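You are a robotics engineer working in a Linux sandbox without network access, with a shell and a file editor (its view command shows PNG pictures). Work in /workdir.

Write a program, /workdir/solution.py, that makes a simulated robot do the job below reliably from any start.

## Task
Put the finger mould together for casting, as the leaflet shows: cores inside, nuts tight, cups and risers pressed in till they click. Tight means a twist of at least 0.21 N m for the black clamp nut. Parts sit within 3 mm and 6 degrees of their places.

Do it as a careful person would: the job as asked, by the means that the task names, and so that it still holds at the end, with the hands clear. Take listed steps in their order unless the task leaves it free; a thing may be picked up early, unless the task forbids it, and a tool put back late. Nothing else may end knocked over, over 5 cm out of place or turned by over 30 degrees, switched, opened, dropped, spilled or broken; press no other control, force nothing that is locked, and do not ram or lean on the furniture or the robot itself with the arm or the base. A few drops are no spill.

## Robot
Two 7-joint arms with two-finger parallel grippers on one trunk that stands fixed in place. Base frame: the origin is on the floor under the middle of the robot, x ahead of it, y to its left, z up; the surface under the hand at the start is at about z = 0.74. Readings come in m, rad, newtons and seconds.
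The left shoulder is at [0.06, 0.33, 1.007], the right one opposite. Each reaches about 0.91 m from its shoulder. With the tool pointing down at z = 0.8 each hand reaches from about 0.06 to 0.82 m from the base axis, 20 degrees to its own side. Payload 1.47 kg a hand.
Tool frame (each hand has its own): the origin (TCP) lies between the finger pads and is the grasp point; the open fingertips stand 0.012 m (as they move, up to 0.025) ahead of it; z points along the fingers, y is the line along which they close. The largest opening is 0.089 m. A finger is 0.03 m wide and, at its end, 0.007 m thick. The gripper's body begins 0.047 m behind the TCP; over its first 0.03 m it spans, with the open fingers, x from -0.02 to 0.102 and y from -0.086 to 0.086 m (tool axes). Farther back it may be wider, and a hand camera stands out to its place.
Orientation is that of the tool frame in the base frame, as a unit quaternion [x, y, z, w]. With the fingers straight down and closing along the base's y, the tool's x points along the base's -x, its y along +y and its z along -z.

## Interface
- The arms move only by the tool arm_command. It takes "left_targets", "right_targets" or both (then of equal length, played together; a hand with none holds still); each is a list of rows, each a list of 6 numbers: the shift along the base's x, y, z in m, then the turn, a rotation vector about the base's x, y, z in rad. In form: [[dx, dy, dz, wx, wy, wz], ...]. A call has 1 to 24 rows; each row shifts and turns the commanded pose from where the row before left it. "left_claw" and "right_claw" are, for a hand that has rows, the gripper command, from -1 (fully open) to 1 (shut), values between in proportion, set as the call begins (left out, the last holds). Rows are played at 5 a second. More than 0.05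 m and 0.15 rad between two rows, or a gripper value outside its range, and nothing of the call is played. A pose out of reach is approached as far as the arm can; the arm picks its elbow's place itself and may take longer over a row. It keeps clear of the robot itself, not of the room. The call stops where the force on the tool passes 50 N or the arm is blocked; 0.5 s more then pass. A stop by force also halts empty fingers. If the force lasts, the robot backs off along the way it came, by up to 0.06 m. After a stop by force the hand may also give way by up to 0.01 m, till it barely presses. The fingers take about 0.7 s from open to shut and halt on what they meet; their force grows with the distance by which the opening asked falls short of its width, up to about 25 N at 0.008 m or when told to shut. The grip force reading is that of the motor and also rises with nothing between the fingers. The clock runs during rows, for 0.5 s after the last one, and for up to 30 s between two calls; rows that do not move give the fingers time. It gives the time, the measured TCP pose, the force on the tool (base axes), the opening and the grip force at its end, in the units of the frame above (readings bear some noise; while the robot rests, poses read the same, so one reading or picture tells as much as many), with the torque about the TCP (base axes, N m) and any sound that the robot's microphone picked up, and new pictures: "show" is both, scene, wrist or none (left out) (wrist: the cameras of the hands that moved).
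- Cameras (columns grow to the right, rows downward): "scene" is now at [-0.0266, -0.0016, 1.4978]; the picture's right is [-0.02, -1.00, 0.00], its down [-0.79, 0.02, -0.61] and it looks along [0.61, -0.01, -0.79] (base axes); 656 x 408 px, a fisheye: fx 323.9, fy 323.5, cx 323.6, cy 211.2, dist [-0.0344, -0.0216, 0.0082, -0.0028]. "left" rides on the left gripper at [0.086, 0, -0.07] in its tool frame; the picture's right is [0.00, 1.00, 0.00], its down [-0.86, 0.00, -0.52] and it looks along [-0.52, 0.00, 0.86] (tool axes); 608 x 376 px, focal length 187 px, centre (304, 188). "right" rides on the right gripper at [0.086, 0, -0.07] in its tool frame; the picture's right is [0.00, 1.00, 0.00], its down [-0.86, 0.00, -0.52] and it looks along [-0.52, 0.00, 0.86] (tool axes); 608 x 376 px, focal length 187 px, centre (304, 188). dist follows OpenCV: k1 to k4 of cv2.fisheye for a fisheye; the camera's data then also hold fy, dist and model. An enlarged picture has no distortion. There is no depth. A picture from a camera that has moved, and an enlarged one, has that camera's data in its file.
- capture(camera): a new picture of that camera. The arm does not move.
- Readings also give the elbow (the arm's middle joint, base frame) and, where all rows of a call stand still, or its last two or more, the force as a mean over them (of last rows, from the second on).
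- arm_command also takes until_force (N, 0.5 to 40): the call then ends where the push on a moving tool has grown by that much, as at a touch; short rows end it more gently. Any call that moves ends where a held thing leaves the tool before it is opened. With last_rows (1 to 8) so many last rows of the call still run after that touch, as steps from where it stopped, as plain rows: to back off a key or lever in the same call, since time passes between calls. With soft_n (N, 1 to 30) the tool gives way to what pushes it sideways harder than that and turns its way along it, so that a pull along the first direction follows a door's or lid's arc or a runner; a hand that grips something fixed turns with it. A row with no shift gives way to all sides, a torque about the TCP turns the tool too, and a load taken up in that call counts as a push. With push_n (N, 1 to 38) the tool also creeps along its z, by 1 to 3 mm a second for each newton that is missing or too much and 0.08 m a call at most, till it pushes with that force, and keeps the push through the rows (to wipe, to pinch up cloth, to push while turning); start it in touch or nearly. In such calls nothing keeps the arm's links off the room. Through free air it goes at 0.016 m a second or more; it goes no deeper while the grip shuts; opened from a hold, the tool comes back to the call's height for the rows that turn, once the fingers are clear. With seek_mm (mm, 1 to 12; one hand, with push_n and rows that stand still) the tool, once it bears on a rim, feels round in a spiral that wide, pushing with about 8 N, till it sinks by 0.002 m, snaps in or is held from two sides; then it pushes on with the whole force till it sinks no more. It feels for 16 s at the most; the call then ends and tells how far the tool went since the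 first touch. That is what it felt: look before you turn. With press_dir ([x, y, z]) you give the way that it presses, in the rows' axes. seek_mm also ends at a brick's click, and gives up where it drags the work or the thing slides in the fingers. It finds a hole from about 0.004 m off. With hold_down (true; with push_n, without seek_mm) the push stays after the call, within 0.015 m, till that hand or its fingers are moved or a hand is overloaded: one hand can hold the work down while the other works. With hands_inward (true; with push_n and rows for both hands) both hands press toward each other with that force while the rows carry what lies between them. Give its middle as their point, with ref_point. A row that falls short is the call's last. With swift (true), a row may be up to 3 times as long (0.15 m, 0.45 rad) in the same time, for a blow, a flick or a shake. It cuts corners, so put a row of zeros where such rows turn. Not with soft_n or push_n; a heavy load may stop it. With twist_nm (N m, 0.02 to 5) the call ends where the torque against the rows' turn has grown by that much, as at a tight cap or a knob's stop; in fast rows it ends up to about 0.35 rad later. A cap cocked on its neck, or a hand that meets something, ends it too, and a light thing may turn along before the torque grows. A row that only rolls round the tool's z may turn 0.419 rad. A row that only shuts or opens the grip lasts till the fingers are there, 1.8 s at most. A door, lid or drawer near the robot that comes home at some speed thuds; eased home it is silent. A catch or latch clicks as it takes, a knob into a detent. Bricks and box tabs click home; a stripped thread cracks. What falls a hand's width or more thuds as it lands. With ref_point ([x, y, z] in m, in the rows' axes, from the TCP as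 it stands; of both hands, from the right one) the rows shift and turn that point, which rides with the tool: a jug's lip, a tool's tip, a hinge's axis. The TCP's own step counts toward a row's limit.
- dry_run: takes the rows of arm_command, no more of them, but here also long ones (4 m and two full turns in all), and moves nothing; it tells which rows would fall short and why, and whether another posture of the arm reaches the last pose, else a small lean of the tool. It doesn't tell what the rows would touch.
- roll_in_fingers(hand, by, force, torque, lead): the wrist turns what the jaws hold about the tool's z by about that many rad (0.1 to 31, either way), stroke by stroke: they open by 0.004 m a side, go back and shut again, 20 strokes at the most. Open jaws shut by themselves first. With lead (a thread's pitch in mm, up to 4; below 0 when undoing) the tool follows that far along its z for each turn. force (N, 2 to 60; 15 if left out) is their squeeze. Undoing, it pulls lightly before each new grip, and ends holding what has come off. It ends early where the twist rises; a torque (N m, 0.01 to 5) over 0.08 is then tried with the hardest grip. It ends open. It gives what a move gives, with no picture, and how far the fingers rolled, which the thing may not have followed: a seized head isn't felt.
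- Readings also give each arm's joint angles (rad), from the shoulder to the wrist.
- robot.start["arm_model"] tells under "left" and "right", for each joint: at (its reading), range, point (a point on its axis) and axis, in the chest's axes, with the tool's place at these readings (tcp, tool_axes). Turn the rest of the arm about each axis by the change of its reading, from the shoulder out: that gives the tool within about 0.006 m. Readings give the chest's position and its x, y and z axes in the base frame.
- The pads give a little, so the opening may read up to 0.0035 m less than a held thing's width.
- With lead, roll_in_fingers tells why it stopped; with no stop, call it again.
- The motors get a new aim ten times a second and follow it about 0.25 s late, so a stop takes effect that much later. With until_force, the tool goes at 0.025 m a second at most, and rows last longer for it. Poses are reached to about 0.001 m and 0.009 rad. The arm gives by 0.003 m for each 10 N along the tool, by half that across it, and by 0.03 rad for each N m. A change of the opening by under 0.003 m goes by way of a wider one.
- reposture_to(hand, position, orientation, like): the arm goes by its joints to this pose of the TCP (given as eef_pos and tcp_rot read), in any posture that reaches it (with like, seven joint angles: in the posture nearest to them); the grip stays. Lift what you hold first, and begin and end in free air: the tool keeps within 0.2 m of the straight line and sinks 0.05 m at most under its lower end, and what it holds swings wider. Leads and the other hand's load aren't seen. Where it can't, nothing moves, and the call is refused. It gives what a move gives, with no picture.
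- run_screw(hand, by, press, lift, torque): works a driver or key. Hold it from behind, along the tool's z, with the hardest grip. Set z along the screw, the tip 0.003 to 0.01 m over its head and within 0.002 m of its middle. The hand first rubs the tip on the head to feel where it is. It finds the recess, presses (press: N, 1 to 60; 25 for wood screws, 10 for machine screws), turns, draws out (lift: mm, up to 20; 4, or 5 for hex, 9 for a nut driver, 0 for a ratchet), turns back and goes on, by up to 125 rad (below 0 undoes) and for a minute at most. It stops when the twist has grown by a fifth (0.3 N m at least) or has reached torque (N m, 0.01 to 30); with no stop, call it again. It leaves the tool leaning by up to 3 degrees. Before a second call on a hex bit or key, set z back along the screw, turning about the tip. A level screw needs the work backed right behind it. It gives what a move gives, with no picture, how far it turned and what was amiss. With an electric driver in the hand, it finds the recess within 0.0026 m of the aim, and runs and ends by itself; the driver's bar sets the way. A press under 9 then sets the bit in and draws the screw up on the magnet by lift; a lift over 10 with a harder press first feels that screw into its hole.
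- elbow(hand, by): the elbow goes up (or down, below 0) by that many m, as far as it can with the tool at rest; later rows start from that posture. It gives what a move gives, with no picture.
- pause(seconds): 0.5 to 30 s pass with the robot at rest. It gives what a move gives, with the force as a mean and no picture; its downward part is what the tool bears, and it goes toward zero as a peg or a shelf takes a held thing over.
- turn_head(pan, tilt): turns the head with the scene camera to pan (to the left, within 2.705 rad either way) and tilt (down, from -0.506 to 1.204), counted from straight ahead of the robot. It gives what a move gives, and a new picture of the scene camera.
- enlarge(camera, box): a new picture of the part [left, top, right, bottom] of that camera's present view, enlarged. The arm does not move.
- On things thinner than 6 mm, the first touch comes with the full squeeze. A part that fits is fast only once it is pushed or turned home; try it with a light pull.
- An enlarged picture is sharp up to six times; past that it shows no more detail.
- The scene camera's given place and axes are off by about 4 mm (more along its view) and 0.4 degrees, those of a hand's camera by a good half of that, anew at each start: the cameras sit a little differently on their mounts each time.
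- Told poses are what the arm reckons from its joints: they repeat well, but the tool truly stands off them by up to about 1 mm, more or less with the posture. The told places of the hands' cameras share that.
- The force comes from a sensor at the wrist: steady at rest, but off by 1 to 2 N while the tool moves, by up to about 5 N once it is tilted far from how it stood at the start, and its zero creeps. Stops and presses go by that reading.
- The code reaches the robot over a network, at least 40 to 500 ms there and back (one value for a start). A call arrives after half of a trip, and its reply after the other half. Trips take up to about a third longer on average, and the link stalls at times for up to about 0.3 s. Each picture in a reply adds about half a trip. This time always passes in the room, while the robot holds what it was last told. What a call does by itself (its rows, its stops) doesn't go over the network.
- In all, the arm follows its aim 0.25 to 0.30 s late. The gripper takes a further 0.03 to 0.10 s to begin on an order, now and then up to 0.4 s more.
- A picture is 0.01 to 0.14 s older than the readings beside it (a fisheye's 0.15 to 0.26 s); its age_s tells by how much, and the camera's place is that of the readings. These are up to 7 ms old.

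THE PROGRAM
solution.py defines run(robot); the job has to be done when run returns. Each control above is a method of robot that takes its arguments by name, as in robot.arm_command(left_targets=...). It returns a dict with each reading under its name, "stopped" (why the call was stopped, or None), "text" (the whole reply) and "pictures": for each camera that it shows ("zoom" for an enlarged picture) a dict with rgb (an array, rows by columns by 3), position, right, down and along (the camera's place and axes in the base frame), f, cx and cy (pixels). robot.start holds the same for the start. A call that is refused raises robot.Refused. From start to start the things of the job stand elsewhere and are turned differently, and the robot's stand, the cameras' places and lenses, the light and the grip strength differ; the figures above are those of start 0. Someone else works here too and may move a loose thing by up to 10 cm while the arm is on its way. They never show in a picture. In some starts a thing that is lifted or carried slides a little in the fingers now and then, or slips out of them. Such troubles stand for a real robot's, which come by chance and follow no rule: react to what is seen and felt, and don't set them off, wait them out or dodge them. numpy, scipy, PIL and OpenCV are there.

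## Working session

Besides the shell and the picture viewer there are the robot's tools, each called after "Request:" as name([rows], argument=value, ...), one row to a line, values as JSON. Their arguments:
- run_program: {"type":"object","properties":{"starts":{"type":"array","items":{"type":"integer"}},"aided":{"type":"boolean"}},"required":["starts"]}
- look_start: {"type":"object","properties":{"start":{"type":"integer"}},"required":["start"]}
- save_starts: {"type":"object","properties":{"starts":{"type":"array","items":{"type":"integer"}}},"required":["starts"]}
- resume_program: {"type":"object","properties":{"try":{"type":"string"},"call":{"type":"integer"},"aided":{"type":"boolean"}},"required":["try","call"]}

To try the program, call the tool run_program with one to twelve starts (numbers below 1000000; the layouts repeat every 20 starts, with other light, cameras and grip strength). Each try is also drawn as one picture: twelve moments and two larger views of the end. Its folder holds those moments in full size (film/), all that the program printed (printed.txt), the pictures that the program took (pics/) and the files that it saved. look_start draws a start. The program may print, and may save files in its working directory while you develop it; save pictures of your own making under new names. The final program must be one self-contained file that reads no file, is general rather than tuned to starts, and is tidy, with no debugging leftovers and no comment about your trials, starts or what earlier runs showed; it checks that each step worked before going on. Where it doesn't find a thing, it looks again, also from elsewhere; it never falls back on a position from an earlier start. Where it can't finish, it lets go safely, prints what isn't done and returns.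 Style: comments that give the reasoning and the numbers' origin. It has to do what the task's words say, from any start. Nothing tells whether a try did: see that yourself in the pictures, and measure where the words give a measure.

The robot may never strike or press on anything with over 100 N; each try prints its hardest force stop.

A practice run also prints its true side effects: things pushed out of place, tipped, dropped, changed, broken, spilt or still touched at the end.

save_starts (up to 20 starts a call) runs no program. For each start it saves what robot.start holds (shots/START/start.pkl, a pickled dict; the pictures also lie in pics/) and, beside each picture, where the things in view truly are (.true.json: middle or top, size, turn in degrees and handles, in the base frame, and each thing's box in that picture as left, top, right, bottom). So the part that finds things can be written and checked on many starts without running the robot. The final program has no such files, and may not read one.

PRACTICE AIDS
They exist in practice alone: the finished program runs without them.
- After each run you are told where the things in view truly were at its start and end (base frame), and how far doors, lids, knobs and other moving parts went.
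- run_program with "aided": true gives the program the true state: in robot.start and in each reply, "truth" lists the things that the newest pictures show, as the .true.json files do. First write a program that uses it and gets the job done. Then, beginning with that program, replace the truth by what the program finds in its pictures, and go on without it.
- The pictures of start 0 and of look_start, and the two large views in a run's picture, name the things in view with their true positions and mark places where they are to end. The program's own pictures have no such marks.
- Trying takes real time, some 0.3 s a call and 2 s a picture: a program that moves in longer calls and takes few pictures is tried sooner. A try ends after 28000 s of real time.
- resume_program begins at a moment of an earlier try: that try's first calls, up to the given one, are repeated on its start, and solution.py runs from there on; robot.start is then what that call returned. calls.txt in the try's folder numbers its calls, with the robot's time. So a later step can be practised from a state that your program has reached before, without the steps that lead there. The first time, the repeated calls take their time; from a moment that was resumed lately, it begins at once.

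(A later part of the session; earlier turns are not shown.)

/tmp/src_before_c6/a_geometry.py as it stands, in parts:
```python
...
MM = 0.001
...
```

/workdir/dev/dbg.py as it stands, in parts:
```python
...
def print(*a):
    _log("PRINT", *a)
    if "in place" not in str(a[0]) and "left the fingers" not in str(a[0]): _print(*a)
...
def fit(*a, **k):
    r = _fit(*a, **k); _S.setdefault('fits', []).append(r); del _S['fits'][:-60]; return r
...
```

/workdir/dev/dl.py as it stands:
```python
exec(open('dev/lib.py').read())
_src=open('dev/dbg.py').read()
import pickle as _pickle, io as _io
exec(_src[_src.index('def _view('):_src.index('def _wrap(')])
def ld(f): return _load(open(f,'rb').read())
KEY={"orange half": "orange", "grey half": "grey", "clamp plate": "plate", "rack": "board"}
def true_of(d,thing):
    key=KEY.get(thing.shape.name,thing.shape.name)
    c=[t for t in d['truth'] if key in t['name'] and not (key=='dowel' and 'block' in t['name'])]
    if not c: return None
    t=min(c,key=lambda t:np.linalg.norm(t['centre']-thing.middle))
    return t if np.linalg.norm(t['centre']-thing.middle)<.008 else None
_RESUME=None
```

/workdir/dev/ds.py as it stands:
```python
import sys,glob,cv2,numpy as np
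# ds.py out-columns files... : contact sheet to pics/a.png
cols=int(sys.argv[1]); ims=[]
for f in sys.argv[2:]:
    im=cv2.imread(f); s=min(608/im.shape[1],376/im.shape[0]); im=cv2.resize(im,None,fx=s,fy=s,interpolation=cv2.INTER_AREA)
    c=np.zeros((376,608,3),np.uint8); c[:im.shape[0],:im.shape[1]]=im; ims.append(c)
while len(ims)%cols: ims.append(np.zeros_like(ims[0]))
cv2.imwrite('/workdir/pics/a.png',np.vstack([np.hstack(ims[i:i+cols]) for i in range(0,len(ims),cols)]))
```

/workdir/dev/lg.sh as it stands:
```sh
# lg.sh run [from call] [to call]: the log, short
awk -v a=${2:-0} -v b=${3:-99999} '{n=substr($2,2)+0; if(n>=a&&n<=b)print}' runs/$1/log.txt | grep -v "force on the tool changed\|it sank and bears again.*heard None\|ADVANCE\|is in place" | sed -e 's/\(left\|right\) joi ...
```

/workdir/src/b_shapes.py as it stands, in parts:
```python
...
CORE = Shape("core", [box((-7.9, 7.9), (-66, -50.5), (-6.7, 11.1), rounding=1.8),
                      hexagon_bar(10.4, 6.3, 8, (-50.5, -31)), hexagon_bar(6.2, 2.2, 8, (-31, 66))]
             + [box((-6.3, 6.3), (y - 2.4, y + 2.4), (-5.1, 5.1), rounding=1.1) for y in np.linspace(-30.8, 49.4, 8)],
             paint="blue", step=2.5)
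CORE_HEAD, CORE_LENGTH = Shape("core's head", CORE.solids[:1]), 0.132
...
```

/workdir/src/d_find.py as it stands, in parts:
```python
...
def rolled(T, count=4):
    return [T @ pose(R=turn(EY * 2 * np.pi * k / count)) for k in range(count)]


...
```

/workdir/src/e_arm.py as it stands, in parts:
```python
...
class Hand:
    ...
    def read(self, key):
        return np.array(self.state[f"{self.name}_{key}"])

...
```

Request:
run_program(starts=[32,35,37,38,41,44,56,43], aided=true)

```text
start 32: the program ran to its end; ended at 637 s after 277 calls; force stops 0; side effects: none; picture: runs/024_start32/film.png
truly, at the start (base frame, m): clamp plate middle [0.475, 0.105, 0.773], turned -90.0 degrees; orange mould half middle [0.319, 0.359, 0.748], turned -91.0 degrees; grey mould half middle [0.46, 0.371, 0.748], turned -91.0 degrees; finger core middle [0.366, 0.032, 0.748], turned 5.0 degrees; finger core middle [0.359, -0.131, 0.767], turned -90.0 degrees; finger core middle [0.359, -0.186, 0.767], turned -90.0 degrees; steel dowel middle [0.567, 0.115, 0.758], turned 115.0 degrees; clamp washer middle [0.355, 0.129, 0.744], turned 112.0 degrees; steel dowel middle [0.258, 0.003, 0.758], turned -177.0 degrees; clamp washer middle [0.46, -0.268, 0.744], turned 153.0 degrees; pouring cup middle [0.385, -0.078, 0.767], turned -126.0 degrees; vent riser middle [0.329, 0.059, 0.746], turned 95.0 degrees; pouring cup middle [0.323, -0.27, 0.758], turned 36.0 degrees; vent riser middle [0.557, -0.296, 0.761], turned 139.0 degrees; pouring cup middle [0.527, -0.246, 0.758], turned -144.0 degrees; vent riser middle [0.584, -0.052, 0.746], turned -72.0 degrees
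truly, at the end (base frame, m): clamp plate middle [0.475, 0.105, 0.773], turned -90.0 degrees; orange mould half middle [0.476, 0.105, 0.758], turned -90.0 degrees; grey mould half middle [0.46, 0.371, 0.748], turned -91.0 degrees; finger core middle [0.366, 0.032, 0.748], turned 5.0 degrees; finger core middle [0.359, -0.131, 0.767], turned -90.0 degrees; finger core middle [0.359, -0.186, 0.767], turned -90.0 degrees; steel dowel middle [0.58, 0.048, 0.745], turned 117.0 degrees; clamp washer middle [0.355, 0.129, 0.744], turned 112.0 degrees; steel dowel middle [0.518, 0.048, 0.768], turned 169.0 degrees; clamp washer middle [0.46, -0.268, 0.744], turned 153.0 degrees; pouring cup middle [0.385, -0.078, 0.767], turned -126.0 degrees; vent riser middle [0.329, 0.059, 0.746], turned 95.0 degrees; pouring cup middle [0.323, -0.27, 0.758], turned 36.0 degrees; vent riser middle [0.557, -0.296, 0.761], turned 139.0 degrees; pouring cup middle [0.527, -0.246, 0.758], turned -144.0 degrees; vent riser middle [0.584, -0.052, 0.746], turned -72.0 degrees
dowel: the fingers didn't close on it
dowel: the fingers didn't close on it
dowel: it can't be seen from over its grasp
dowel: no hand can get at it
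giving up: no hand can get at it
not done: 1 x dowel, 3 x core, 1 x grey half, 2 x washer, 2 x nut, 3 x cup, 3 x riser

start 35: the program ran to its end; ended at 865 s after 422 calls; force stops 0; side effects: none; picture: runs/024_start35/film.png
truly, at the start (base frame, m): clamp plate middle [0.525, 0.205, 0.773], turned -90.0 degrees; orange mould half middle [0.395, 0.456, 0.748], turned -94.0 degrees; grey mould half middle [0.569, 0.515, 0.748], turned 71.0 degrees; finger core middle [0.64, -0.185, 0.748], turned -4.0 degrees; finger core middle [0.407, -0.243, 0.748], turned -144.0 degrees; finger core middle [0.563, -0.223, 0.758], turned 13.0 degrees; steel dowel middle [0.638, 0.072, 0.758], turned 2.0 degrees; clamp washer middle [0.35, 0.312, 0.744], turned -88.0 degrees; steel dowel middle [0.397, 0.153, 0.758], turned 62.0 degrees; clamp washer middle [0.383, 0.076, 0.744], turned -100.0 degrees; pouring cup middle [0.342, -0.114, 0.767], turned 19.0 degrees; vent riser middle [0.608, 0.253, 0.761], turned -67.0 degrees; pouring cup middle [0.681, -0.042, 0.758], turned 48.0 degrees; vent riser middle [0.332, 0.098, 0.761], turned 149.0 degrees; pouring cup middle [0.634, 0.162, 0.758], turned 10.0 degrees; vent riser middle [0.379, 0.117, 0.761], turned -150.0 degrees
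truly, at the end (base frame, m): clamp plate middle [0.525, 0.205, 0.773], turned -90.0 degrees; orange mould half middle [0.525, 0.205, 0.758], turned -90.0 degrees; grey mould half middle [0.569, 0.515, 0.748], turned 71.0 degrees; finger core middle [0.517, 0.206, 0.768], turned -90.0 degrees; finger core middle [0.516, 0.24, 0.768], turned -90.0 degrees; finger core middle [0.516, 0.171, 0.768], turned -90.0 degrees; steel dowel middle [0.567, 0.261, 0.768], turned 17.0 degrees; clamp washer middle [0.35, 0.312, 0.744], turned -88.0 degrees; steel dowel middle [0.567, 0.15, 0.768], turned 48.0 degrees; clamp washer middle [0.383, 0.076, 0.744], turned -100.0 degrees; pouring cup middle [0.342, -0.114, 0.767], turned 19.0 degrees; vent riser middle [0.608, 0.253, 0.761], turned -67.0 degrees; pouring cup middle [0.677, -0.069, 0.752], turned -3.0 degrees; vent riser middle [0.332, 0.098, 0.761], turned 149.0 degrees; pouring cup middle [0.634, 0.162, 0.758], turned 10.0 degrees; vent riser middle [0.379, 0.117, 0.761], turned -150.0 degrees
not done: 1 x grey half, 2 x washer, 2 x nut, 3 x cup, 3 x riser

start 37: the program ran to its end; ended at 839 s after 373 calls; force stops 0; side effects: none; picture: runs/024_start37/film.png
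truly, at the start (base frame, m): clamp plate middle [0.418, 0.101, 0.773], turned -88.0 degrees; orange mould half middle [0.295, 0.353, 0.748], turned -82.0 degrees; grey mould half middle [0.45, 0.371, 0.748], turned -96.0 degrees; finger core middle [0.416, -0.294, 0.748], turned 131.0 degrees; finger core middle [0.319, -0.029, 0.748], turned -90.0 degrees; finger core middle [0.386, -0.153, 0.768], turned -156.0 degrees; steel dowel middle [0.308, 0.182, 0.758], turned 44.0 degrees; clamp washer middle [0.267, 0.211, 0.744], turned -83.0 degrees; steel dowel middle [0.292, 0.095, 0.758], turned 176.0 degrees; clamp washer middle [0.228, 0.023, 0.744], turned -79.0 degrees; pouring cup middle [0.534, -0.216, 0.751], turned -149.0 degrees; vent riser middle [0.398, 0.238, 0.761], turned 50.0 degrees; pouring cup middle [0.3, 0.135, 0.758], turned 139.0 degrees; vent riser middle [0.51, 0.001, 0.761], turned 109.0 degrees; pouring cup middle [0.255, 0.049, 0.758], turned -6.0 degrees; vent riser middle [0.542, -0.159, 0.761], turned 158.0 degrees
truly, at the end (base frame, m): clamp plate middle [0.418, 0.101, 0.773], turned -88.0 degrees; orange mould half middle [0.418, 0.101, 0.758], turned -88.0 degrees; grey mould half middle [0.45, 0.371, 0.748], turned -96.0 degrees; finger core middle [0.41, 0.101, 0.768], turned -88.0 degrees; finger core middle [0.408, 0.135, 0.768], turned -88.0 degrees; finger core middle [0.411, 0.068, 0.768], turned -88.0 degrees; steel dowel middle [0.462, 0.047, 0.768], turned -93.0 degrees; clamp washer middle [0.267, 0.211, 0.744], turned -83.0 degrees; steel dowel middle [0.458, 0.159, 0.768], turned 163.0 degrees; clamp washer middle [0.228, 0.023, 0.744], turned -79.0 degrees; pouring cup middle [0.534, -0.216, 0.751], turned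 -149.0 degrees; vent riser middle [0.398, 0.238, 0.761], turned 50.0 degrees; pouring cup middle [0.291, 0.141, 0.752], turned -171.0 degrees; vent riser middle [0.51, 0.001, 0.761], turned 109.0 degrees; pouring cup middle [0.255, 0.049, 0.758], turned -6.0 degrees; vent riser middle [0.542, -0.159, 0.761], turned 158.0 degrees
orange half: no hand can get at it
the core stopped 7.2 mm short of home
the core stopped 7.2 mm short of home
not done: 1 x grey half, 2 x washer, 2 x nut, 3 x cup, 3 x riser

start 38: the program ran to its end; ended at 1075 s after 500 calls; force stops 0; side effects: none; picture: runs/024_start38/film.png
truly, at the start (base frame, m): clamp plate middle [0.47, 0.071, 0.773], turned -85.0 degrees; orange mould half middle [0.337, 0.317, 0.748], turned -84.0 degrees; grey mould half middle [0.482, 0.325, 0.748], turned -89.0 degrees; finger core middle [0.359, -0.352, 0.748], turned 132.0 degrees; finger core middle [0.394, -0.176, 0.765], turned -120.0 degrees; finger core middle [0.369, -0.245, 0.767], turned -90.0 degrees; steel dowel middle [0.358, 0.092, 0.758], turned 48.0 degrees; clamp washer middle [0.589, 0.256, 0.744], turned 29.0 degrees; steel dowel middle [0.379, 0.062, 0.758], turned -153.0 degrees; clamp washer middle [0.576, 0.029, 0.744], turned -108.0 degrees; pouring cup middle [0.533, -0.066, 0.752], turned -20.0 degrees; vent riser middle [0.496, -0.342, 0.761], turned -142.0 degrees; pouring cup middle [0.305, -0.044, 0.758], turned 139.0 degrees; vent riser middle [0.373, -0.073, 0.761], turned 173.0 degrees; pouring cup middle [0.574, -0.255, 0.758], turned -23.0 degrees; vent riser middle [0.555, -0.325, 0.761], turned 25.0 degrees
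truly, at the end (base frame, m): clamp plate middle [0.47, 0.071, 0.773], turned -85.0 degrees; orange mould half middle [0.47, 0.071, 0.758], turned -85.0 degrees; grey mould half middle [0.482, 0.325, 0.748], turned -89.0 degrees; finger core middle [0.46, 0.105, 0.768], turned -85.0 degrees; finger core middle [0.465, 0.037, 0.768], turned -85.0 degrees; finger core middle [0.463, 0.071, 0.768], turned -86.0 degrees; steel dowel middle [0.516, 0.019, 0.768], turned -13.0 degrees; clamp washer middle [0.589, 0.256, 0.744], turned 29.0 degrees; steel dowel middle [0.508, 0.131, 0.768], turned -158.0 degrees; clamp washer middle [0.576, 0.029, 0.744], turned -108.0 degrees; pouring cup middle [0.533, -0.066, 0.752], turned -20.0 degrees; vent riser middle [0.496, -0.342, 0.761], turned -142.0 degrees; pouring cup middle [0.305, -0.044, 0.758], turned 139.0 degrees; vent riser middle [0.373, -0.073, 0.761], turned 173.0 degrees; pouring cup middle [0.574, -0.255, 0.758], turned -23.0 degrees; vent riser middle [0.555, -0.325, 0.761], turned 25.0 degrees
core: no hand can get at it
core: no hand can get at it
not done: 1 x grey half, 2 x washer, 2 x nut, 3 x cup, 3 x riser

start 41: the program ran to its end; ended at 561 s after 287 calls; force stops 0; side effects: none; picture: runs/024_start41/film.png
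truly, at the start (base frame, m): clamp plate middle [0.483, 0.109, 0.773], turned -89.0 degrees; orange mould half middle [0.334, 0.331, 0.748], turned -89.0 degrees; grey mould half middle [0.507, 0.356, 0.748], turned -110.0 degrees; finger core middle [0.497, -0.182, 0.768], turned 98.0 degrees; finger core middle [0.353, -0.31, 0.752], turned -16.0 degrees; finger core middle [0.631, -0.185, 0.748], turned -16.0 degrees; steel dowel middle [0.596, 0.171, 0.758], turned 35.0 degrees; clamp washer middle [0.375, -0.003, 0.744], turned 143.0 degrees; steel dowel middle [0.371, 0.046, 0.758], turned -161.0 degrees; clamp washer middle [0.261, 0.001, 0.744], turned -90.0 degrees; pouring cup middle [0.507, -0.298, 0.758], turned -40.0 degrees; vent riser middle [0.319, 0.159, 0.761], turned -44.0 degrees; pouring cup middle [0.573, -0.004, 0.758], turned 21.0 degrees; vent riser middle [0.58, -0.228, 0.761], turned -117.0 degrees; pouring cup middle [0.341, -0.054, 0.758], turned 94.0 degrees; vent riser middle [0.245, 0.031, 0.746], turned 47.0 degrees
truly, at the end (base frame, m): clamp plate middle [0.483, 0.109, 0.773], turned -89.0 degrees; orange mould half middle [0.483, 0.109, 0.758], turned -90.0 degrees; grey mould half middle [0.507, 0.356, 0.748], turned -110.0 degrees; finger core middle [0.475, 0.109, 0.768], turned -90.0 degrees; finger core middle [0.475, 0.075, 0.768], turned -90.0 degrees; finger core middle [0.475, 0.143, 0.768], turned -90.0 degrees; steel dowel middle [0.525, 0.165, 0.768], turned 80.0 degrees; clamp washer middle [0.375, -0.003, 0.744], turned 143.0 degrees; steel dowel middle [0.525, 0.053, 0.768], turned -158.0 degrees; clamp washer middle [0.261, 0.001, 0.744], turned -90.0 degrees; pouring cup middle [0.507, -0.298, 0.758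], turned -40.0 degrees; vent riser middle [0.319, 0.159, 0.761], turned -44.0 degrees; pouring cup middle [0.573, -0.004, 0.758], turned 21.0 degrees; vent riser middle [0.58, -0.228, 0.761], turned -117.0 degrees; pouring cup middle [0.341, -0.054, 0.758], turned 94.0 degrees; vent riser middle [0.245, 0.031, 0.746], turned 47.0 degrees
not done: 1 x grey half, 2 x washer, 2 x nut, 3 x cup, 3 x riser

start 44: the program ran to its end; ended at 1192 s after 492 calls; force stops 0; side effects: none; picture: runs/024_start44/film.png
truly, at the start (base frame, m): clamp plate middle [0.525, 0.055, 0.773], turned -90.0 degrees; orange mould half middle [0.36, 0.279, 0.748], turned -89.0 degrees; grey mould half middle [0.568, 0.33, 0.748], turned -88.0 degrees; finger core middle [0.441, 0.203, 0.748], turned -5.0 degrees; finger core middle [0.456, -0.178, 0.766], turned -77.0 degrees; finger core middle [0.565, -0.144, 0.768], turned 160.0 degrees; steel dowel middle [0.641, 0.089, 0.758], turned -179.0 degrees; clamp washer middle [0.423, 0.016, 0.744], turned -180.0 degrees; steel dowel middle [0.632, -0.002, 0.758], turned -38.0 degrees; clamp washer middle [0.394, -0.341, 0.744], turned 2.0 degrees; pouring cup middle [0.446, -0.12, 0.767], turned -16.0 degrees; vent riser middle [0.637, 0.117, 0.761], turned -4.0 degrees; pouring cup middle [0.449, -0.32, 0.758], turned 18.0 degrees; vent riser middle [0.54, -0.307, 0.746], turned 2.0 degrees; pouring cup middle [0.659, -0.246, 0.758], turned 109.0 degrees; vent riser middle [0.634, -0.168, 0.761], turned -118.0 degrees
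truly, at the end (base frame, m): clamp plate middle [0.525, 0.055, 0.773], turned -90.0 degrees; orange mould half middle [0.525, 0.056, 0.758], turned -90.0 degrees; grey mould half middle [0.568, 0.33, 0.748], turned -88.0 degrees; finger core middle [0.517, 0.022, 0.768], turned -90.0 degrees; finger core middle [0.517, 0.09, 0.764], turned 90.0 degrees; finger core middle [0.517, 0.056, 0.768], turned -89.0 degrees; steel dowel middle [0.568, 0.0, 0.768], turned -134.0 degrees; clamp washer middle [0.423, 0.016, 0.744], turned -180.0 degrees; steel dowel middle [0.567, 0.112, 0.768], turned -155.0 degrees; clamp washer middle [0.394, -0.341, 0.744], turned 2.0 degrees; pouring cup middle [0.44, -0.077, 0.753], turned -4.0 degrees; vent riser middle [0.637, 0.117, 0.761], turned -4.0 degrees; pouring cup middle [0.449, -0.32, 0.758], turned 18.0 degrees; vent riser middle [0.54, -0.307, 0.746], turned 2.0 degrees; pouring cup middle [0.659, -0.246, 0.758], turned 109.0 degrees; vent riser middle [0.634, -0.168, 0.761], turned -118.0 degrees
dowel: the fingers didn't close on it
dowel: it can't be seen from over its grasp
moving a core out of the way
core: the fingers didn't close on it
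not done: 1 x grey half, 2 x washer, 2 x nut, 3 x cup, 3 x riser

start 56: the program ran to its end; ended at 1016 s after 445 calls; force stops 0; side effects: none; picture: runs/024_start56/film.png
truly, at the start (base frame, m): clamp plate middle [0.575, 0.155, 0.773], turned -90.0 degrees; orange mould half middle [0.425, 0.396, 0.748], turned -81.0 degrees; grey mould half middle [0.623, 0.412, 0.748], turned -92.0 degrees; finger core middle [0.493, -0.108, 0.764], turned -141.0 degrees; finger core middle [0.559, -0.252, 0.747], turned -138.0 degrees; finger core middle [0.564, 0.017, 0.748], turned -87.0 degrees; steel dowel middle [0.694, 0.108, 0.758], turned 164.0 degrees; clamp washer middle [0.67, 0.055, 0.744], turned 157.0 degrees; steel dowel middle [0.421, 0.239, 0.758], turned 58.0 degrees; clamp washer middle [0.382, 0.044, 0.744], turned -88.0 degrees; pouring cup middle [0.683, -0.032, 0.758], turned 167.0 degrees; vent riser middle [0.657, 0.206, 0.761], turned 82.0 degrees; pouring cup middle [0.411, -0.145, 0.767], turned -16.0 degrees; vent riser middle [0.454, 0.078, 0.761], turned 136.0 degrees; pouring cup middle [0.386, -0.207, 0.758], turned -159.0 degrees; vent riser middle [0.669, -0.219, 0.761], turned 171.0 degrees
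truly, at the end (base frame, m): clamp plate middle [0.575, 0.155, 0.773], turned -90.0 degrees; orange mould half middle [0.575, 0.155, 0.758], turned -90.0 degrees; grey mould half middle [0.623, 0.412, 0.748], turned -92.0 degrees; finger core middle [0.566, 0.155, 0.768], turned -90.0 degrees; finger core middle [0.567, 0.121, 0.768], turned -90.0 degrees; finger core middle [0.566, 0.189, 0.768], turned -90.0 degrees; steel dowel middle [0.617, 0.1, 0.768], turned 154.0 degrees; clamp washer middle [0.67, 0.055, 0.744], turned 157.0 degrees; steel dowel middle [0.617, 0.212, 0.768], turned 77.0 degrees; clamp washer middle [0.382, 0.044, 0.744], turned -88.0 degrees; pouring cup middle [0.683, -0.032, 0.758], turned 167.0 degrees; vent riser middle [0.657, 0.206, 0.761], turned 82.0 degrees; pouring cup middle [0.411, -0.145, 0.767], turned -16.0 degrees; vent riser middle [0.454, 0.078, 0.761], turned 136.0 degrees; pouring cup middle [0.386, -0.207, 0.758], turned -159.0 degrees; vent riser middle [0.669, -0.219, 0.761], turned 171.0 degrees
moving a nut out of the way
not done: 1 x grey half, 2 x washer, 2 x nut, 3 x cup, 3 x riser

start 43: the program ran to its end; ended at 771 s after 326 calls; force stops 0; side effects: none; picture: runs/024_start43/film.png
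truly, at the start (base frame, m): clamp plate middle [0.525, 0.155, 0.773], turned -90.0 degrees; orange mould half middle [0.378, 0.382, 0.748], turned -82.0 degrees; grey mould half middle [0.593, 0.447, 0.748], turned -4.0 degrees; finger core middle [0.378, -0.008, 0.766], turned 43.0 degrees; finger core middle [0.41, -0.081, 0.767], turned -87.0 degrees; finger core middle [0.477, -0.223, 0.748], turned 114.0 degrees; steel dowel middle [0.34, 0.197, 0.762], turned -95.0 degrees; clamp washer middle [0.619, 0.294, 0.744], turned 154.0 degrees; steel dowel middle [0.387, 0.089, 0.758], turned 178.0 degrees; clamp washer middle [0.437, 0.074, 0.744], turned 109.0 degrees; pouring cup middle [0.665, -0.179, 0.758], turned -44.0 degrees; vent riser middle [0.664, -0.031, 0.746], turned -51.0 degrees; pouring cup middle [0.626, -0.064, 0.751], turned -85.0 degrees; vent riser middle [0.609, -0.242, 0.761], turned -37.0 degrees; pouring cup middle [0.632, 0.105, 0.758], turned 22.0 degrees; vent riser middle [0.668, -0.102, 0.761], turned 10.0 degrees
truly, at the end (base frame, m): clamp plate middle [0.525, 0.155, 0.773], turned -90.0 degrees; orange mould half middle [0.525, 0.154, 0.758], turned -90.0 degrees; grey mould half middle [0.593, 0.447, 0.748], turned -4.0 degrees; finger core middle [0.378, -0.008, 0.766], turned 43.0 degrees; finger core middle [0.41, -0.081, 0.767], turned -87.0 degrees; finger core middle [0.477, -0.223, 0.748], turned 114.0 degrees; steel dowel middle [0.555, 0.06, 0.755], turned 158.0 degrees; clamp washer middle [0.619, 0.294, 0.744], turned 154.0 degrees; steel dowel middle [0.567, 0.099, 0.768], turned 177.0 degrees; clamp washer middle [0.437, 0.074, 0.744], turned 109.0 degrees; pouring cup middle [0.665, -0.179, 0.758], turned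 -44.0 degrees; vent riser middle [0.664, -0.031, 0.746], turned -51.0 degrees; pouring cup middle [0.626, -0.064, 0.751], turned -85.0 degrees; vent riser middle [0.609, -0.242, 0.761], turned -37.0 degrees; pouring cup middle [0.619, 0.203, 0.752], turned 13.0 degrees; vent riser middle [0.668, -0.102, 0.761], turned 10.0 degrees
moving a orange half out of the way
moving a nut out of the way
dowel: no hand can get at it
dowel: no hand can get at it
dowel: no hand can get at it
dowel: no hand can get at it
dowel: no hand can get at it
giving up: no hand can get at it
not done: 1 x dowel, 3 x core, 1 x grey half, 2 x washer, 2 x nut, 3 x cup, 3 x riser
```

```bash
cd /workdir; grep -c "FORCED" runs/024*/log.txt | tr '\n' ' '; grep -n "FORCED\|PRINT" runs/024_start32/log.txt | cut -c1-110;  W=150 sh dev/lg.sh 024_start32 150 280 | grep -v "stock\|roll\|find_near\|anyhow" | head -40
```

```text
runs/024_start32/log.txt:2 runs/024_start35/log.txt:4 runs/024_start37/log.txt:4 runs/024_start38/log.txt:6 runs/024_start41/log.txt:1 runs/024_start43/log.txt:2 runs/024_start44/log.txt:4 runs/024_start56/log.txt:3 32:   155 c73   PRINT orange half is in place
38:   178 c87    FORCED DROP dowel row 4/10 at [0.558, 0.105, 0.837]
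39:   181 c89  PRINT dowel: the dowel has left the fingers
65:   314 c148  PRINT dowel is in place
71:   334 c162   FORCED DROP dowel row 3/9 at [0.571, 0.086, 0.791]
72:   336 c164 PRINT dowel: the dowel has left the fingers
80:   402 c192 PRINT dowel: the fingers didn't close on it
94:   488 c223 PRINT dowel: the fingers didn't close on it
105:   555 c250 PRINT dowel: it can't be seen from over its grasp
118:   628 c276 PRINT dowel: no hand can get at it
119:   628 c276 PRINT giving up: no hand can get at it
120:   637 c277 PRINT not done: 1 x dowel, 3 x core, 1 x grey half, 2 x washer, 2 x nut, 3 x cup, 3 x riser
 321 c153 seen dowel 0.81 [552.9 94.7 744.9] yaw -62.0 z [0.883, 0.469, -0.0] moved [-0.32 0.45 0. ] true[-0.25 -0.83 -0.05]
 331 c160 took right F [0.5 0.2 -0.5] grip 8 open 0.0099 cpu 2.3
 331 c160 SET DOWN [569. 3.4 744.9] yaw 176.6 z [0.5, 0.866, 0.0] cost 14.5 tool [578. 19. 766.1] yaw 60.0
 334 c162 FORCED DROP dowel row 3/9 at [0.571, 0.086, 0.791]
 336 c164 PRINT dowel: the dowel has left the fingers
 343 c175 HUNT dowel
 381 c180 seen dowel 0.58 [564.1 41.3 744.9] yaw 117.8 z [0.884, 0.467, 0.0] moved [0.48 -0.75 0. ] true[0.03 1.68 -0.06]
 381 c180 TAKE dowel [564.1 41.3 744.9] yaw 117.8 z [0.884, 0.467, 0.0]
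 392 c185 seen dowel 0.91 [564.3 40.3 744.9] yaw 117.4 z [0.887, 0.461, 0.0] moved [0.21 -1.07 -0. ] true[0.23 0.61 -0.06]
 402 c192 PRINT dowel: the fingers didn't close on it
 410 c203 HUNT dowel
 450 c208 seen dowel 0.51 [565.3 41.7 745.6] yaw 26.6 z [0.872, 0.41, 0.267] moved [1.43 -1.42 5.51] true[1.01 1.04 5.45]
 450 c208 comb dowel [0.58 0.05]
 450 c208 leftovers [[0.575, 0.049, 0.749], [0.489, -0.015, 0.749], [0.54, 0.026, 0.749], [0.597, 0.011, 0.749], [0.556, 0.085, 0.749]]
 463 c212 seen dowel 0.56 [596.3 57.8 745. ] yaw 117.1 z [-0.89, -0.456, 0.0] moved [0.26 -0.1 -0.05] true[0.29 1.58 -0.05]
 463 c212 TAKE dowel [596.3 57.8 745. ] yaw 117.1 z [-0.89, -0.456, 0.0]
 477 c216 seen dowel 0.92 [596.2 56.9 745. ] yaw 117.3 z [-0.888, -0.459, 0.0] moved [-0.11 -0.92 -0. ] true[0.18 0.67 -0.05]
 485 c221 . empty, z 771.4 short [0.06 -0.91 2.38] F [-0.1 0.9 1. ]
 488 c223 PRINT dowel: the fingers didn't close on it
 494 c233 HUNT dowel
 535 c238 seen dowel 0.66 [466.5 27.2 752.5] yaw 0.3 z [0.176, -0.106, 0.979] moved [-8.83 2.9 -13.86] true[-48.33 -22.7 2.14]
 535 c238 TAKE dowel [466.5 27.2 752.5] yaw 0.3 z [0.176, -0.106, 0.979]
 543 c242 sight dowel 0.58
 548 c246 seen dowel 0.70 [473.6 21.9 747.1] yaw 0.5 z [-0.052, 0.076, 0.996] moved [3.02 -2.01 -5.1 ] true[-45.32 -24.71 -2.96]
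 555 c250 sight dowel 0.43
 555 c250 PRINT dowel: it can't be seen from over its grasp
 562 c260 HUNT dowel
 603 c263 . SHORT proached as far as the arm can: row 5 (row 5: the arm would meet the other arm; short by 0.01 m and 0.017 rad)
 605 c265 . SHORT pproached as far as the arm can: row 1 (row 1: the arm would meet the other arm; short by 0.006 m and 0.0 rad)
 605 c265 comb dowel [0.47 0.03]
 605 c265 leftovers [[0.574, 0.046, 0.749], [0.495, -0.015, 0.749], [0.438, 0.018, 0.758], [0.419, -0.014, 0.749], [0.539, 0.025, 0.749]]
 614 c270 seen dowel 0.21 [421.9 31.5 746.4] yaw 0.0 z [0.854, 0.054, 0.518] moved [-32.37 7.13 -15.29] true[-80.71 -15.56 -12.29]
 628 c276 seen dowel 0.67 [419. -112.3 751.9] yaw -93.4 z [0.007, 1.0, -0.01] moved [2.12 -26.6 -2.03] true[-98.83 -142.32 -16.29]
 628 c276 PRINT dowel: no hand can get at it
 628 c276 PRINT giving up: no hand can get at it
 637 c277 PRINT not done: 1 x dowel, 3 x core, 1 x grey half, 2 x washer, 2 x nut, 3 x cup, 3 x riser
 637 c277 END cpu 253.003907919
```

```bash
cd /workdir; sed -n '/^1\(8[6-9]\|9[0-2]\)\b/p' runs/024_start32/calls.txt | cut -c1-200; python3 dev/ds.py 3 runs/024_start32/d0180_any* runs/024_start32/d0180_seen* runs/024_start32/d0185_seen* runs/024_start32/d0208_any* runs/024_start32/d0216_seen* runs/024_start32/d0276_seen*; grep -n "FORCED\|PRINT" runs/024_start43/log.txt | cut -c1-100 | head -12;  W=150 sh dev/lg.sh 024_start43 200 270 | grep -v "stock\|roll\|find_near\|anyhow" | head -12
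```

```text
186 394.1 s dry_run
187 394.2 s dry_run
188 396.1 s arm_command
189 397.4 s arm_command
190 399.3 s arm_command
191 400.1 s arm_command
192 402.2 s arm_command
24:   118 c57    FORCED DROP orange half row 9/12 at [0.367, 0.108, 0.834]
25:   120 c59  PRINT orange half: the orange half has left the fingers
33:   167 c73   PRINT moving a orange half out of the way
43:   197 c92   PRINT moving a nut out of the way
69:   314 c151  PRINT orange half is in place
82:   391 c184   FORCED DROP dowel row 12/14 at [0.567, 0.099, 0.834]
83:   394 c186 PRINT dowel: the dowel has left the fingers
102:   490 c230  PRINT dowel is in place
104:   490 c230 PRINT dowel: no hand can get at it
117:   570 c257 PRINT dowel: no hand can get at it
123:   616 c271 PRINT dowel: no hand can get at it
133:   681 c293 PRINT dowel: no hand can get at it
 448 c203 . SHORT proached as far as the arm can: row 6 (row 6: the arm would meet the other arm; short by 0.005 m and 0.07 rad)
 450 c205 . SHORT proached as far as the arm can: row 2 (row 2: the arm would meet the other arm; short by 0.006 m and 0.07 rad)
 450 c205 comb dowel [0.57 0.1 ]
 450 c205 leftovers [[0.621, 0.027, 0.749], [0.57, 0.07, 0.758], [0.61, 0.165, 0.749], [0.546, 0.043, 0.749], [0.649, -0.002, 0.749]]
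 463 c211 seen dowel 0.67 [546.7 41.9 755. ] yaw -22.6 z [0.384, 0.923, 0.0] moved [-13.99 -40.4 -16.04] true[-1.39 -1.5 -0.04]
 463 c211 TAKE dowel [387.4 88.7 740. ] yaw -134.3
 470 c215 seen dowel 0.94 [385.9 88.4 740. ] yaw -134.2 moved [-1.47 -0.36 0. ] true[-1.09 -0.63 0. ]
 479 c222 took right F [0. -0.2 -0.2] grip 0 open 0.0101 cpu 0.4
 479 c222 PUT IN cost 0.0 tool [567.3 99. 796. ] yaw 44.9
 482 c224 match orange half 0.90 [524.5 154.3 750.9] yaw -90.0 z [0.0, -0.004, 1.0] moved [-0.85 -0.83 0.88] true[-0.48 0.23 0.88]
 482 c225 in hand 0.84 shift [0.2 -0.12 -0.06] turn [-7.54 11.32 0.06] open 0.0101 true[-1.06 -0.61 -0. ]
 487 c227 lower short -0.1 off [0.25 0.28] F [0.1 0.2 0.4] M [-0.01 -0.05 0.01] [0.01 -0.05 0.01]
```

View /workdir/pics/a.png

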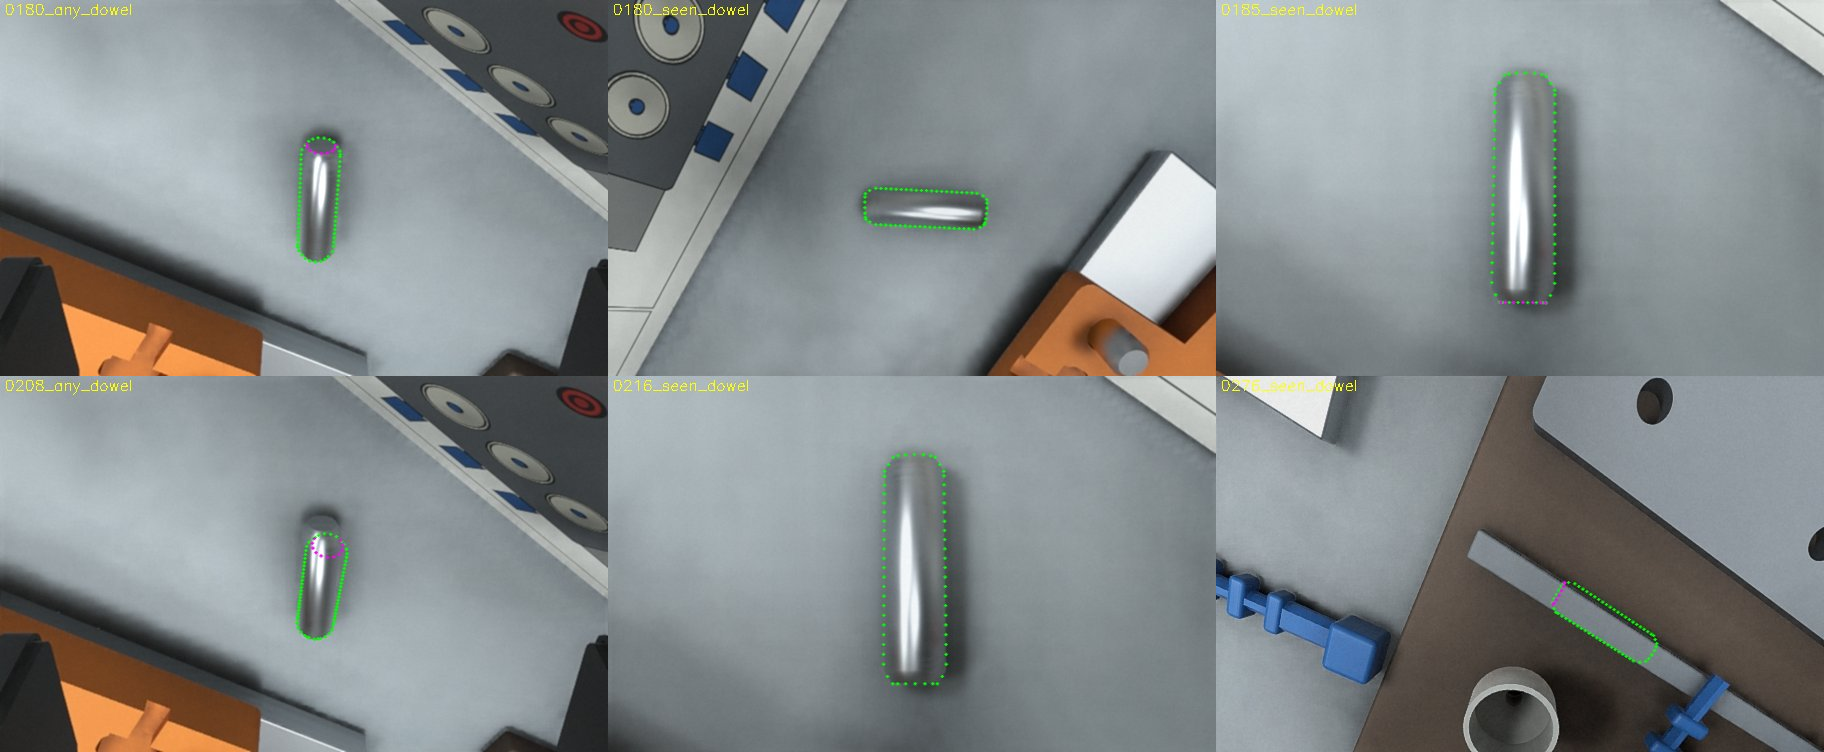

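```bash
cd /workdir; sed -n '77,80p;90,94p' runs/024_start32/log.txt | cut -c1-220; grep -h "empty, z" runs/024*/log.txt | awk '$6<789 || $6>791' | cut -c1-100; grep -n "FORCED\|PRINT" runs/024_start44/log.txt | cut -c1-100; W=150 sh dev/lg.sh 024_start44 290 492 | grep  "roll\|seen core\|check\|in hand\|lower\|SET\|PUT" | head -40
```

```text
   381 c180   seen dowel 0.58 [564.1  41.3 744.9] yaw 117.8 z [0.884, 0.467, 0.0] moved [ 0.48 -0.75  0.  ] true[ 0.03  1.68 -0.06]
   381 c180  TAKE dowel [564.1  41.3 744.9] yaw 117.8 z [0.884, 0.467, 0.0]
   392 c185   seen dowel 0.91 [564.3  40.3 744.9] yaw 117.4 z [0.887, 0.461, 0.0] moved [ 0.21 -1.07 -0.  ] true[ 0.23  0.61 -0.06]
   402 c192 PRINT dowel: the fingers didn't close on it
   463 c212  TAKE dowel [596.3  57.8 745. ] yaw 117.1 z [-0.89, -0.456, 0.0]
   477 c216   seen dowel 0.92 [596.2  56.9 745. ] yaw 117.3 z [-0.888, -0.459, 0.0] moved [-0.11 -0.92 -0.  ] true[ 0.18  0.67 -0.05]
   485 c221     . arm_command stopped in row 6 (left hand): the force on the tool changed by as much as was asked; the commanded pose now lies on the row's line, as far along as the tool got heard None
   485 c221     . empty, z 771.4 short [ 0.06 -0.91  2.38] F [-0.1  0.9  1. ]
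   488 c223 PRINT dowel: the fingers didn't close on it
   485 c221     . empty, z 771.4 short [ 0.06 -0.91  2.38] F [-0.1  0.9  1. ]
24:   127 c54    FORCED DROP orange half row 6/12 at [0.364, 0.12, 0.81]
25:   130 c56  PRINT orange half: the orange half has left the fingers
47:   243 c99   PRINT orange half is in place
60:   329 c132   FORCED DROP dowel row 3/10 at [0.618, 0.023, 0.83]
61:   331 c134 PRINT dowel: the dowel has left the fingers
82:   448 c181  PRINT dowel is in place
86:   472 c194 PRINT dowel: the fingers didn't close on it
101:   586 c232 PRINT dowel: it can't be seen from over its grasp
120:   716 c277   FORCED DROP dowel row 12/31 at [0.562, -0.063, 0.837]
121:   718 c279 PRINT dowel: the dowel has left the fingers
127:   767 c293  PRINT moving a core out of the way
153:   907 c361  PRINT dowel is in place
163:   950 c383  PRINT core is in place
167:   970 c396 PRINT core: the fingers didn't close on it
181:  1060 c435  PRINT core is in place
187:  1092 c451   FORCED DROP core row 5/15 at [0.411, -0.15, 0.846]
188:  1095 c453 PRINT core: the core has left the fingers
202:  1185 c491  PRINT core is in place
203:  1192 c492 PRINT not done: 1 x grey half, 2 x washer, 2 x nut, 3 x cup, 3 x riser
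 790 c300 seen core 0.87 [565.4 -143.5 766.5] yaw 159.9 z [-0.004, 0.017, 1.0] moved [0.56 0.35 0. ] true[0.35 0.51 0.72]
 801 c307 SET DOWN [384.5 292.3 748.4] yaw -30.0 z [0.21, -0.121, 0.97] cost 6.3 tool [360.6 236.8 776.6] yaw 60.0 z [-0.21, 0.121, -0.97]
 809 c311 in hand 0.88 shift [0.02 -0.01 0.01] turn [-0.29 1.66 -2.79] open 0.0158 true[-0.08 -0.63 -0.03]
 814 c313 lower short -0.1 off [0.71 0.17] F [0.3 -0.9 0.7] M [0.05 0.08 0.02] [0.13 0.06 0. ]
 826 c319 roll [5.53, 3.48, 4.54, 4.04]
 826 c319 seen core 0.87 [384.4 293.6 746.3] yaw -28.8 z [0.001, 0.02, 1.0] moved [-0.61 1.64 -0.36] true[-0.61 -0.36 0.54]
 851 c331 SET DOWN [664. -116. 744.9] yaw -153.4 z [0.0, 1.0, 0.0] cost 14.0 tool [664. -98. 766.1] yaw 90.0
 855 c334 in hand 0.66 shift [0.64 0.03 0.05] turn [-0.05 -10.46 -1.7 ] open 0.0101 true[0.26 -0.41 0.39]
 861 c336 lower short 0.0 off [0.63 0.55] F [-0.1 -0.4 1.1] M [0.04 -0.04 0.01] [0.04 -0.01 0. ]
 890 c352 PUT IN cost 4.6 tool [566.7 135.7 788.1] yaw 90.1 z [0.002, -0.643, -0.766]
 898 c356 in hand 0.93 shift [0.38 0.04 0.48] turn [-0.94 3.58 0.2 ] open 0.0101 true[-0.3 0.84 0.26]
 904 c358 lower short 0.8 off [-0.06 -0.03] F [-2.6 -1.9 3.9] M [0.18 -0.06 0.02] [0.14 -0.03 0.01]
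 907 c361 check 0.96 off [-0.31 0.11 0.07] z [-0. 0. 1.] true[0.17 0.12 -0. ]
 924 c367 seen core 0.78 [384.5 292.7 746.3] yaw -28.7 z [0.001, 0.02, 1.0] moved [0.16 -0.89 -0. ] true[-0.45 -1.25 0.54]
 937 c375 PUT IN cost 0.1 tool [456.4 55.8 795.1] yaw 0.2
 941 c378 in hand 0.73 shift [-0.08 -0.01 -0.01] turn [1.7 1.1 -1.15] open 0.0158 true[-0.36 1.66 1.05]
 947 c380 lower short 0.2 off [0.26 -0.38] F [-0.1 -1.3 1.6] M [0.06 0.01 0. ] [-0.01 -0.08 -0.03]
 950 c383 check 0.82 off [0.46 0.18 1.27] z [-0.02 -0.01 1. ] true[-1.12 0.6 0.2 ]
 957 c387 seen core 0.83 [441.4 202.3 746.5] yaw -5.2 z [-0.01, 0.022, 1.0] moved [0.71 -1.2 -0. ] true[0.4 -0.7 0.71]
 1026 c414 roll [5.27, 3.69, 4.41, 4.07]
 1026 c414 seen core 0.79 [376.5 260.1 746.4] yaw -6.0 z [-0.007, 0.023, 1.0] moved [-0.13 -0.01 0.75] true[-0.55 0.18 0.6 ]
 1034 c419 seen core 0.84 [376.9 259.1 746.4] yaw -6.0 z [-0.007, 0.023, 1.0] moved [0.4 -1.07 -0. ] true[-0.14 -0.89 0.6 ]
 1046 c427 PUT IN cost 0.4 tool [456.2 22. 795.1] yaw 0.6
 1050 c430 in hand 0.76 shift [0.42 -0.05 -0.01] turn [2.51 3.53 -3.75] open 0.0158 true[-0.42 1.2 1.09]
 1056 c432 lower short 0.4 off [0.25 -0.14] F [0.2 -0.1 1.7] M [0.03 0.04 0.02] [0.03 -0.02 0.01]
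 1060 c435 check 0.82 off [0.39 0.27 1.16] z [-0.02 -0.01 1. ] true[-0.88 0.34 0.2 ]
 1077 c442 seen core 0.80 [455.7 -178. 764. ] yaw -76.6 z [-0.121, 0.0, 0.993] moved [0.01 -0.25 0. ] true[-0.53 0.03 0.23]
 1090 c450 PUT IN cost 0.4 tool [464.5 89.9 795.1] yaw 0.5
 1144 c469 roll [4.31, 2.74, 4.47, 3.59]
 1144 c469 seen core 0.77 [486.5 -190.1 766.2] yaw -81.2 z [-0.004, -0.05, 0.999] moved [1.49 1.2 3.97] true[0.46 1.8 4.36]
 1160 c476 seen core 0.79 [485.3 -191.3 766.2] yaw -80.8 z [-0.003, -0.05, 0.999] moved [-1.19 -1.2 0. ] true[-0.74 0.6 4.37]
 1172 c483 PUT IN cost 0.4 tool [455.5 89.8 795.1] yaw 0.5
 1175 c486 in hand 0.82 shift [-0.58 0.07 -0.05] turn [-1.11 2.8 -3.8 ] open 0.0158 true[-0.89 0.84 4.81]
 1182 c488 lower short 0.6 off [0.34 -0.22] F [0.1 -0.5 1.3] M [0.08 0.06 0.01] [0.04 -0.18 -0.02]
 1185 c491 check 0.84 off [0.69 0.48 -0.05] z [-0.02 -0. 1. ] true[-1.23 -0.24 4.2 ]
```

```bash
cd /workdir; cat > dev/t_flip.py <<'E'
exec(open('dev/dl.py').read())
out=[]
for f in sorted(glob.glob('runs/02[1-9]*/v*c.pkl')):
    d=ld(f); m=d['thing']
    if m.shape is not CORE: continue
    v=d['view']; r=[]
    for T in rolled(m.pose,2):
        c=fit(CORE,T,[v],(MM,MM,0.3*MM),(0.01,0.01,0.1),2*MM,others=d['others'])
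        r+=[c.score,fit(CORE_HEAD,c.pose,[v],0.3*MM,0.01,1.5*MM,others=[c,*d['others']]).score]
    out.append(f"{f[14:16]}:{r[0]:.2f},{r[1]:.2f}/{r[2]:.2f},{r[3]:.2f}")
print(' '.join(out))
E
python3 dev/t_flip.py; ls runs/024_start44/pics | sed -n '/^\(49[0-9]\|50[0-9]\|51[0-9]\).*png/p' | tr '\n' ' '; python3 dev/ds.py 3 runs/024_start44/d0469_seen* runs/024_start44/d0476_seen* runs/024_start44/d0486_hand* runs/024_start44/d0491_check* runs/024_start44/d0435_check* runs/024_start43/d0211_seen*
```

```text
26:0.86,0.95/0.74,0.52 26:0.86,0.95/0.85,0.92 26:0.85,0.98/0.82,0.90 31:0.84,0.95/0.83,0.89 31:0.84,0.95/0.81,0.90 31:0.84,0.90/0.82,0.84 33:0.83,1.00/0.80,0.96 33:0.82,0.98/0.81,0.92 33:0.82,0.99/0.79,0.90 34:0.84,0.94/0.82,0.86 34:0.83,0.97/0.81,0.80 34:0.84,0.97/0.81,0.76 22:0.82,0.95/0.81,0.91 22:0.75,0.69/0.75,0.61 22:0.82,0.98/0.80,0.87 23:0.84,1.00/0.82,0.95 23:0.81,1.00/0.78,0.59 36:0.87,1.00/0.86,0.95 36:0.84,1.00/0.82,0.97 36:0.85,0.98/0.83,0.84 39:0.84,0.98/0.82,0.84 39:0.84,1.00/0.85,0.96 39:0.80,0.95/0.80,0.79 21:0.79,0.96/0.77,0.85 24:0.83,0.95/0.81,0.79 24:0.83,0.98/0.81,0.94 24:0.81,0.98/0.79,0.93 29:0.85,0.98/0.82,0.74 29:0.81,0.93/0.81,0.96 29:0.80,0.98/0.79,0.70 30:0.83,0.98/0.81,0.94 30:0.85,0.97/0.83,0.92 30:0.85,1.00/0.83,0.90 35:0.83,0.97/0.80,0.86 35:0.84,0.95/0.81,0.90 35:0.83,0.98/0.80,0.93 37:0.87,0.90/0.82,0.86 37:0.89,1.00/0.86,0.78 37:0.86,0.98/0.83,0.95 38:0.85,0.97/0.84,0.90 38:0.86,0.95/0.83,0.88 38:0.84,0.95/0.82,0.86 41:0.75,0.97/0.72,0.79 41:0.84,0.93/0.80,0.81 41:0.82,0.93/0.74,0.82 44:0.82,0.95/0.78,0.83 44:0.80,0.88/0.78,0.76 44:0.83,0.92/0.84,0.97 56:0.82,0.99/0.79,0.83 56:0.84,0.95/0.81,0.78 56:0.80,0.95/0.76,0.81
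497_scene.png 498_zoom.png 499_zoom.png 500_zoom.png 501_zoom.png 502_zoom.png 503_zoom.png 504_zoom.png 505_zoom.png 508_zoom.png 511_zoom.png 519_zoom.png 
```

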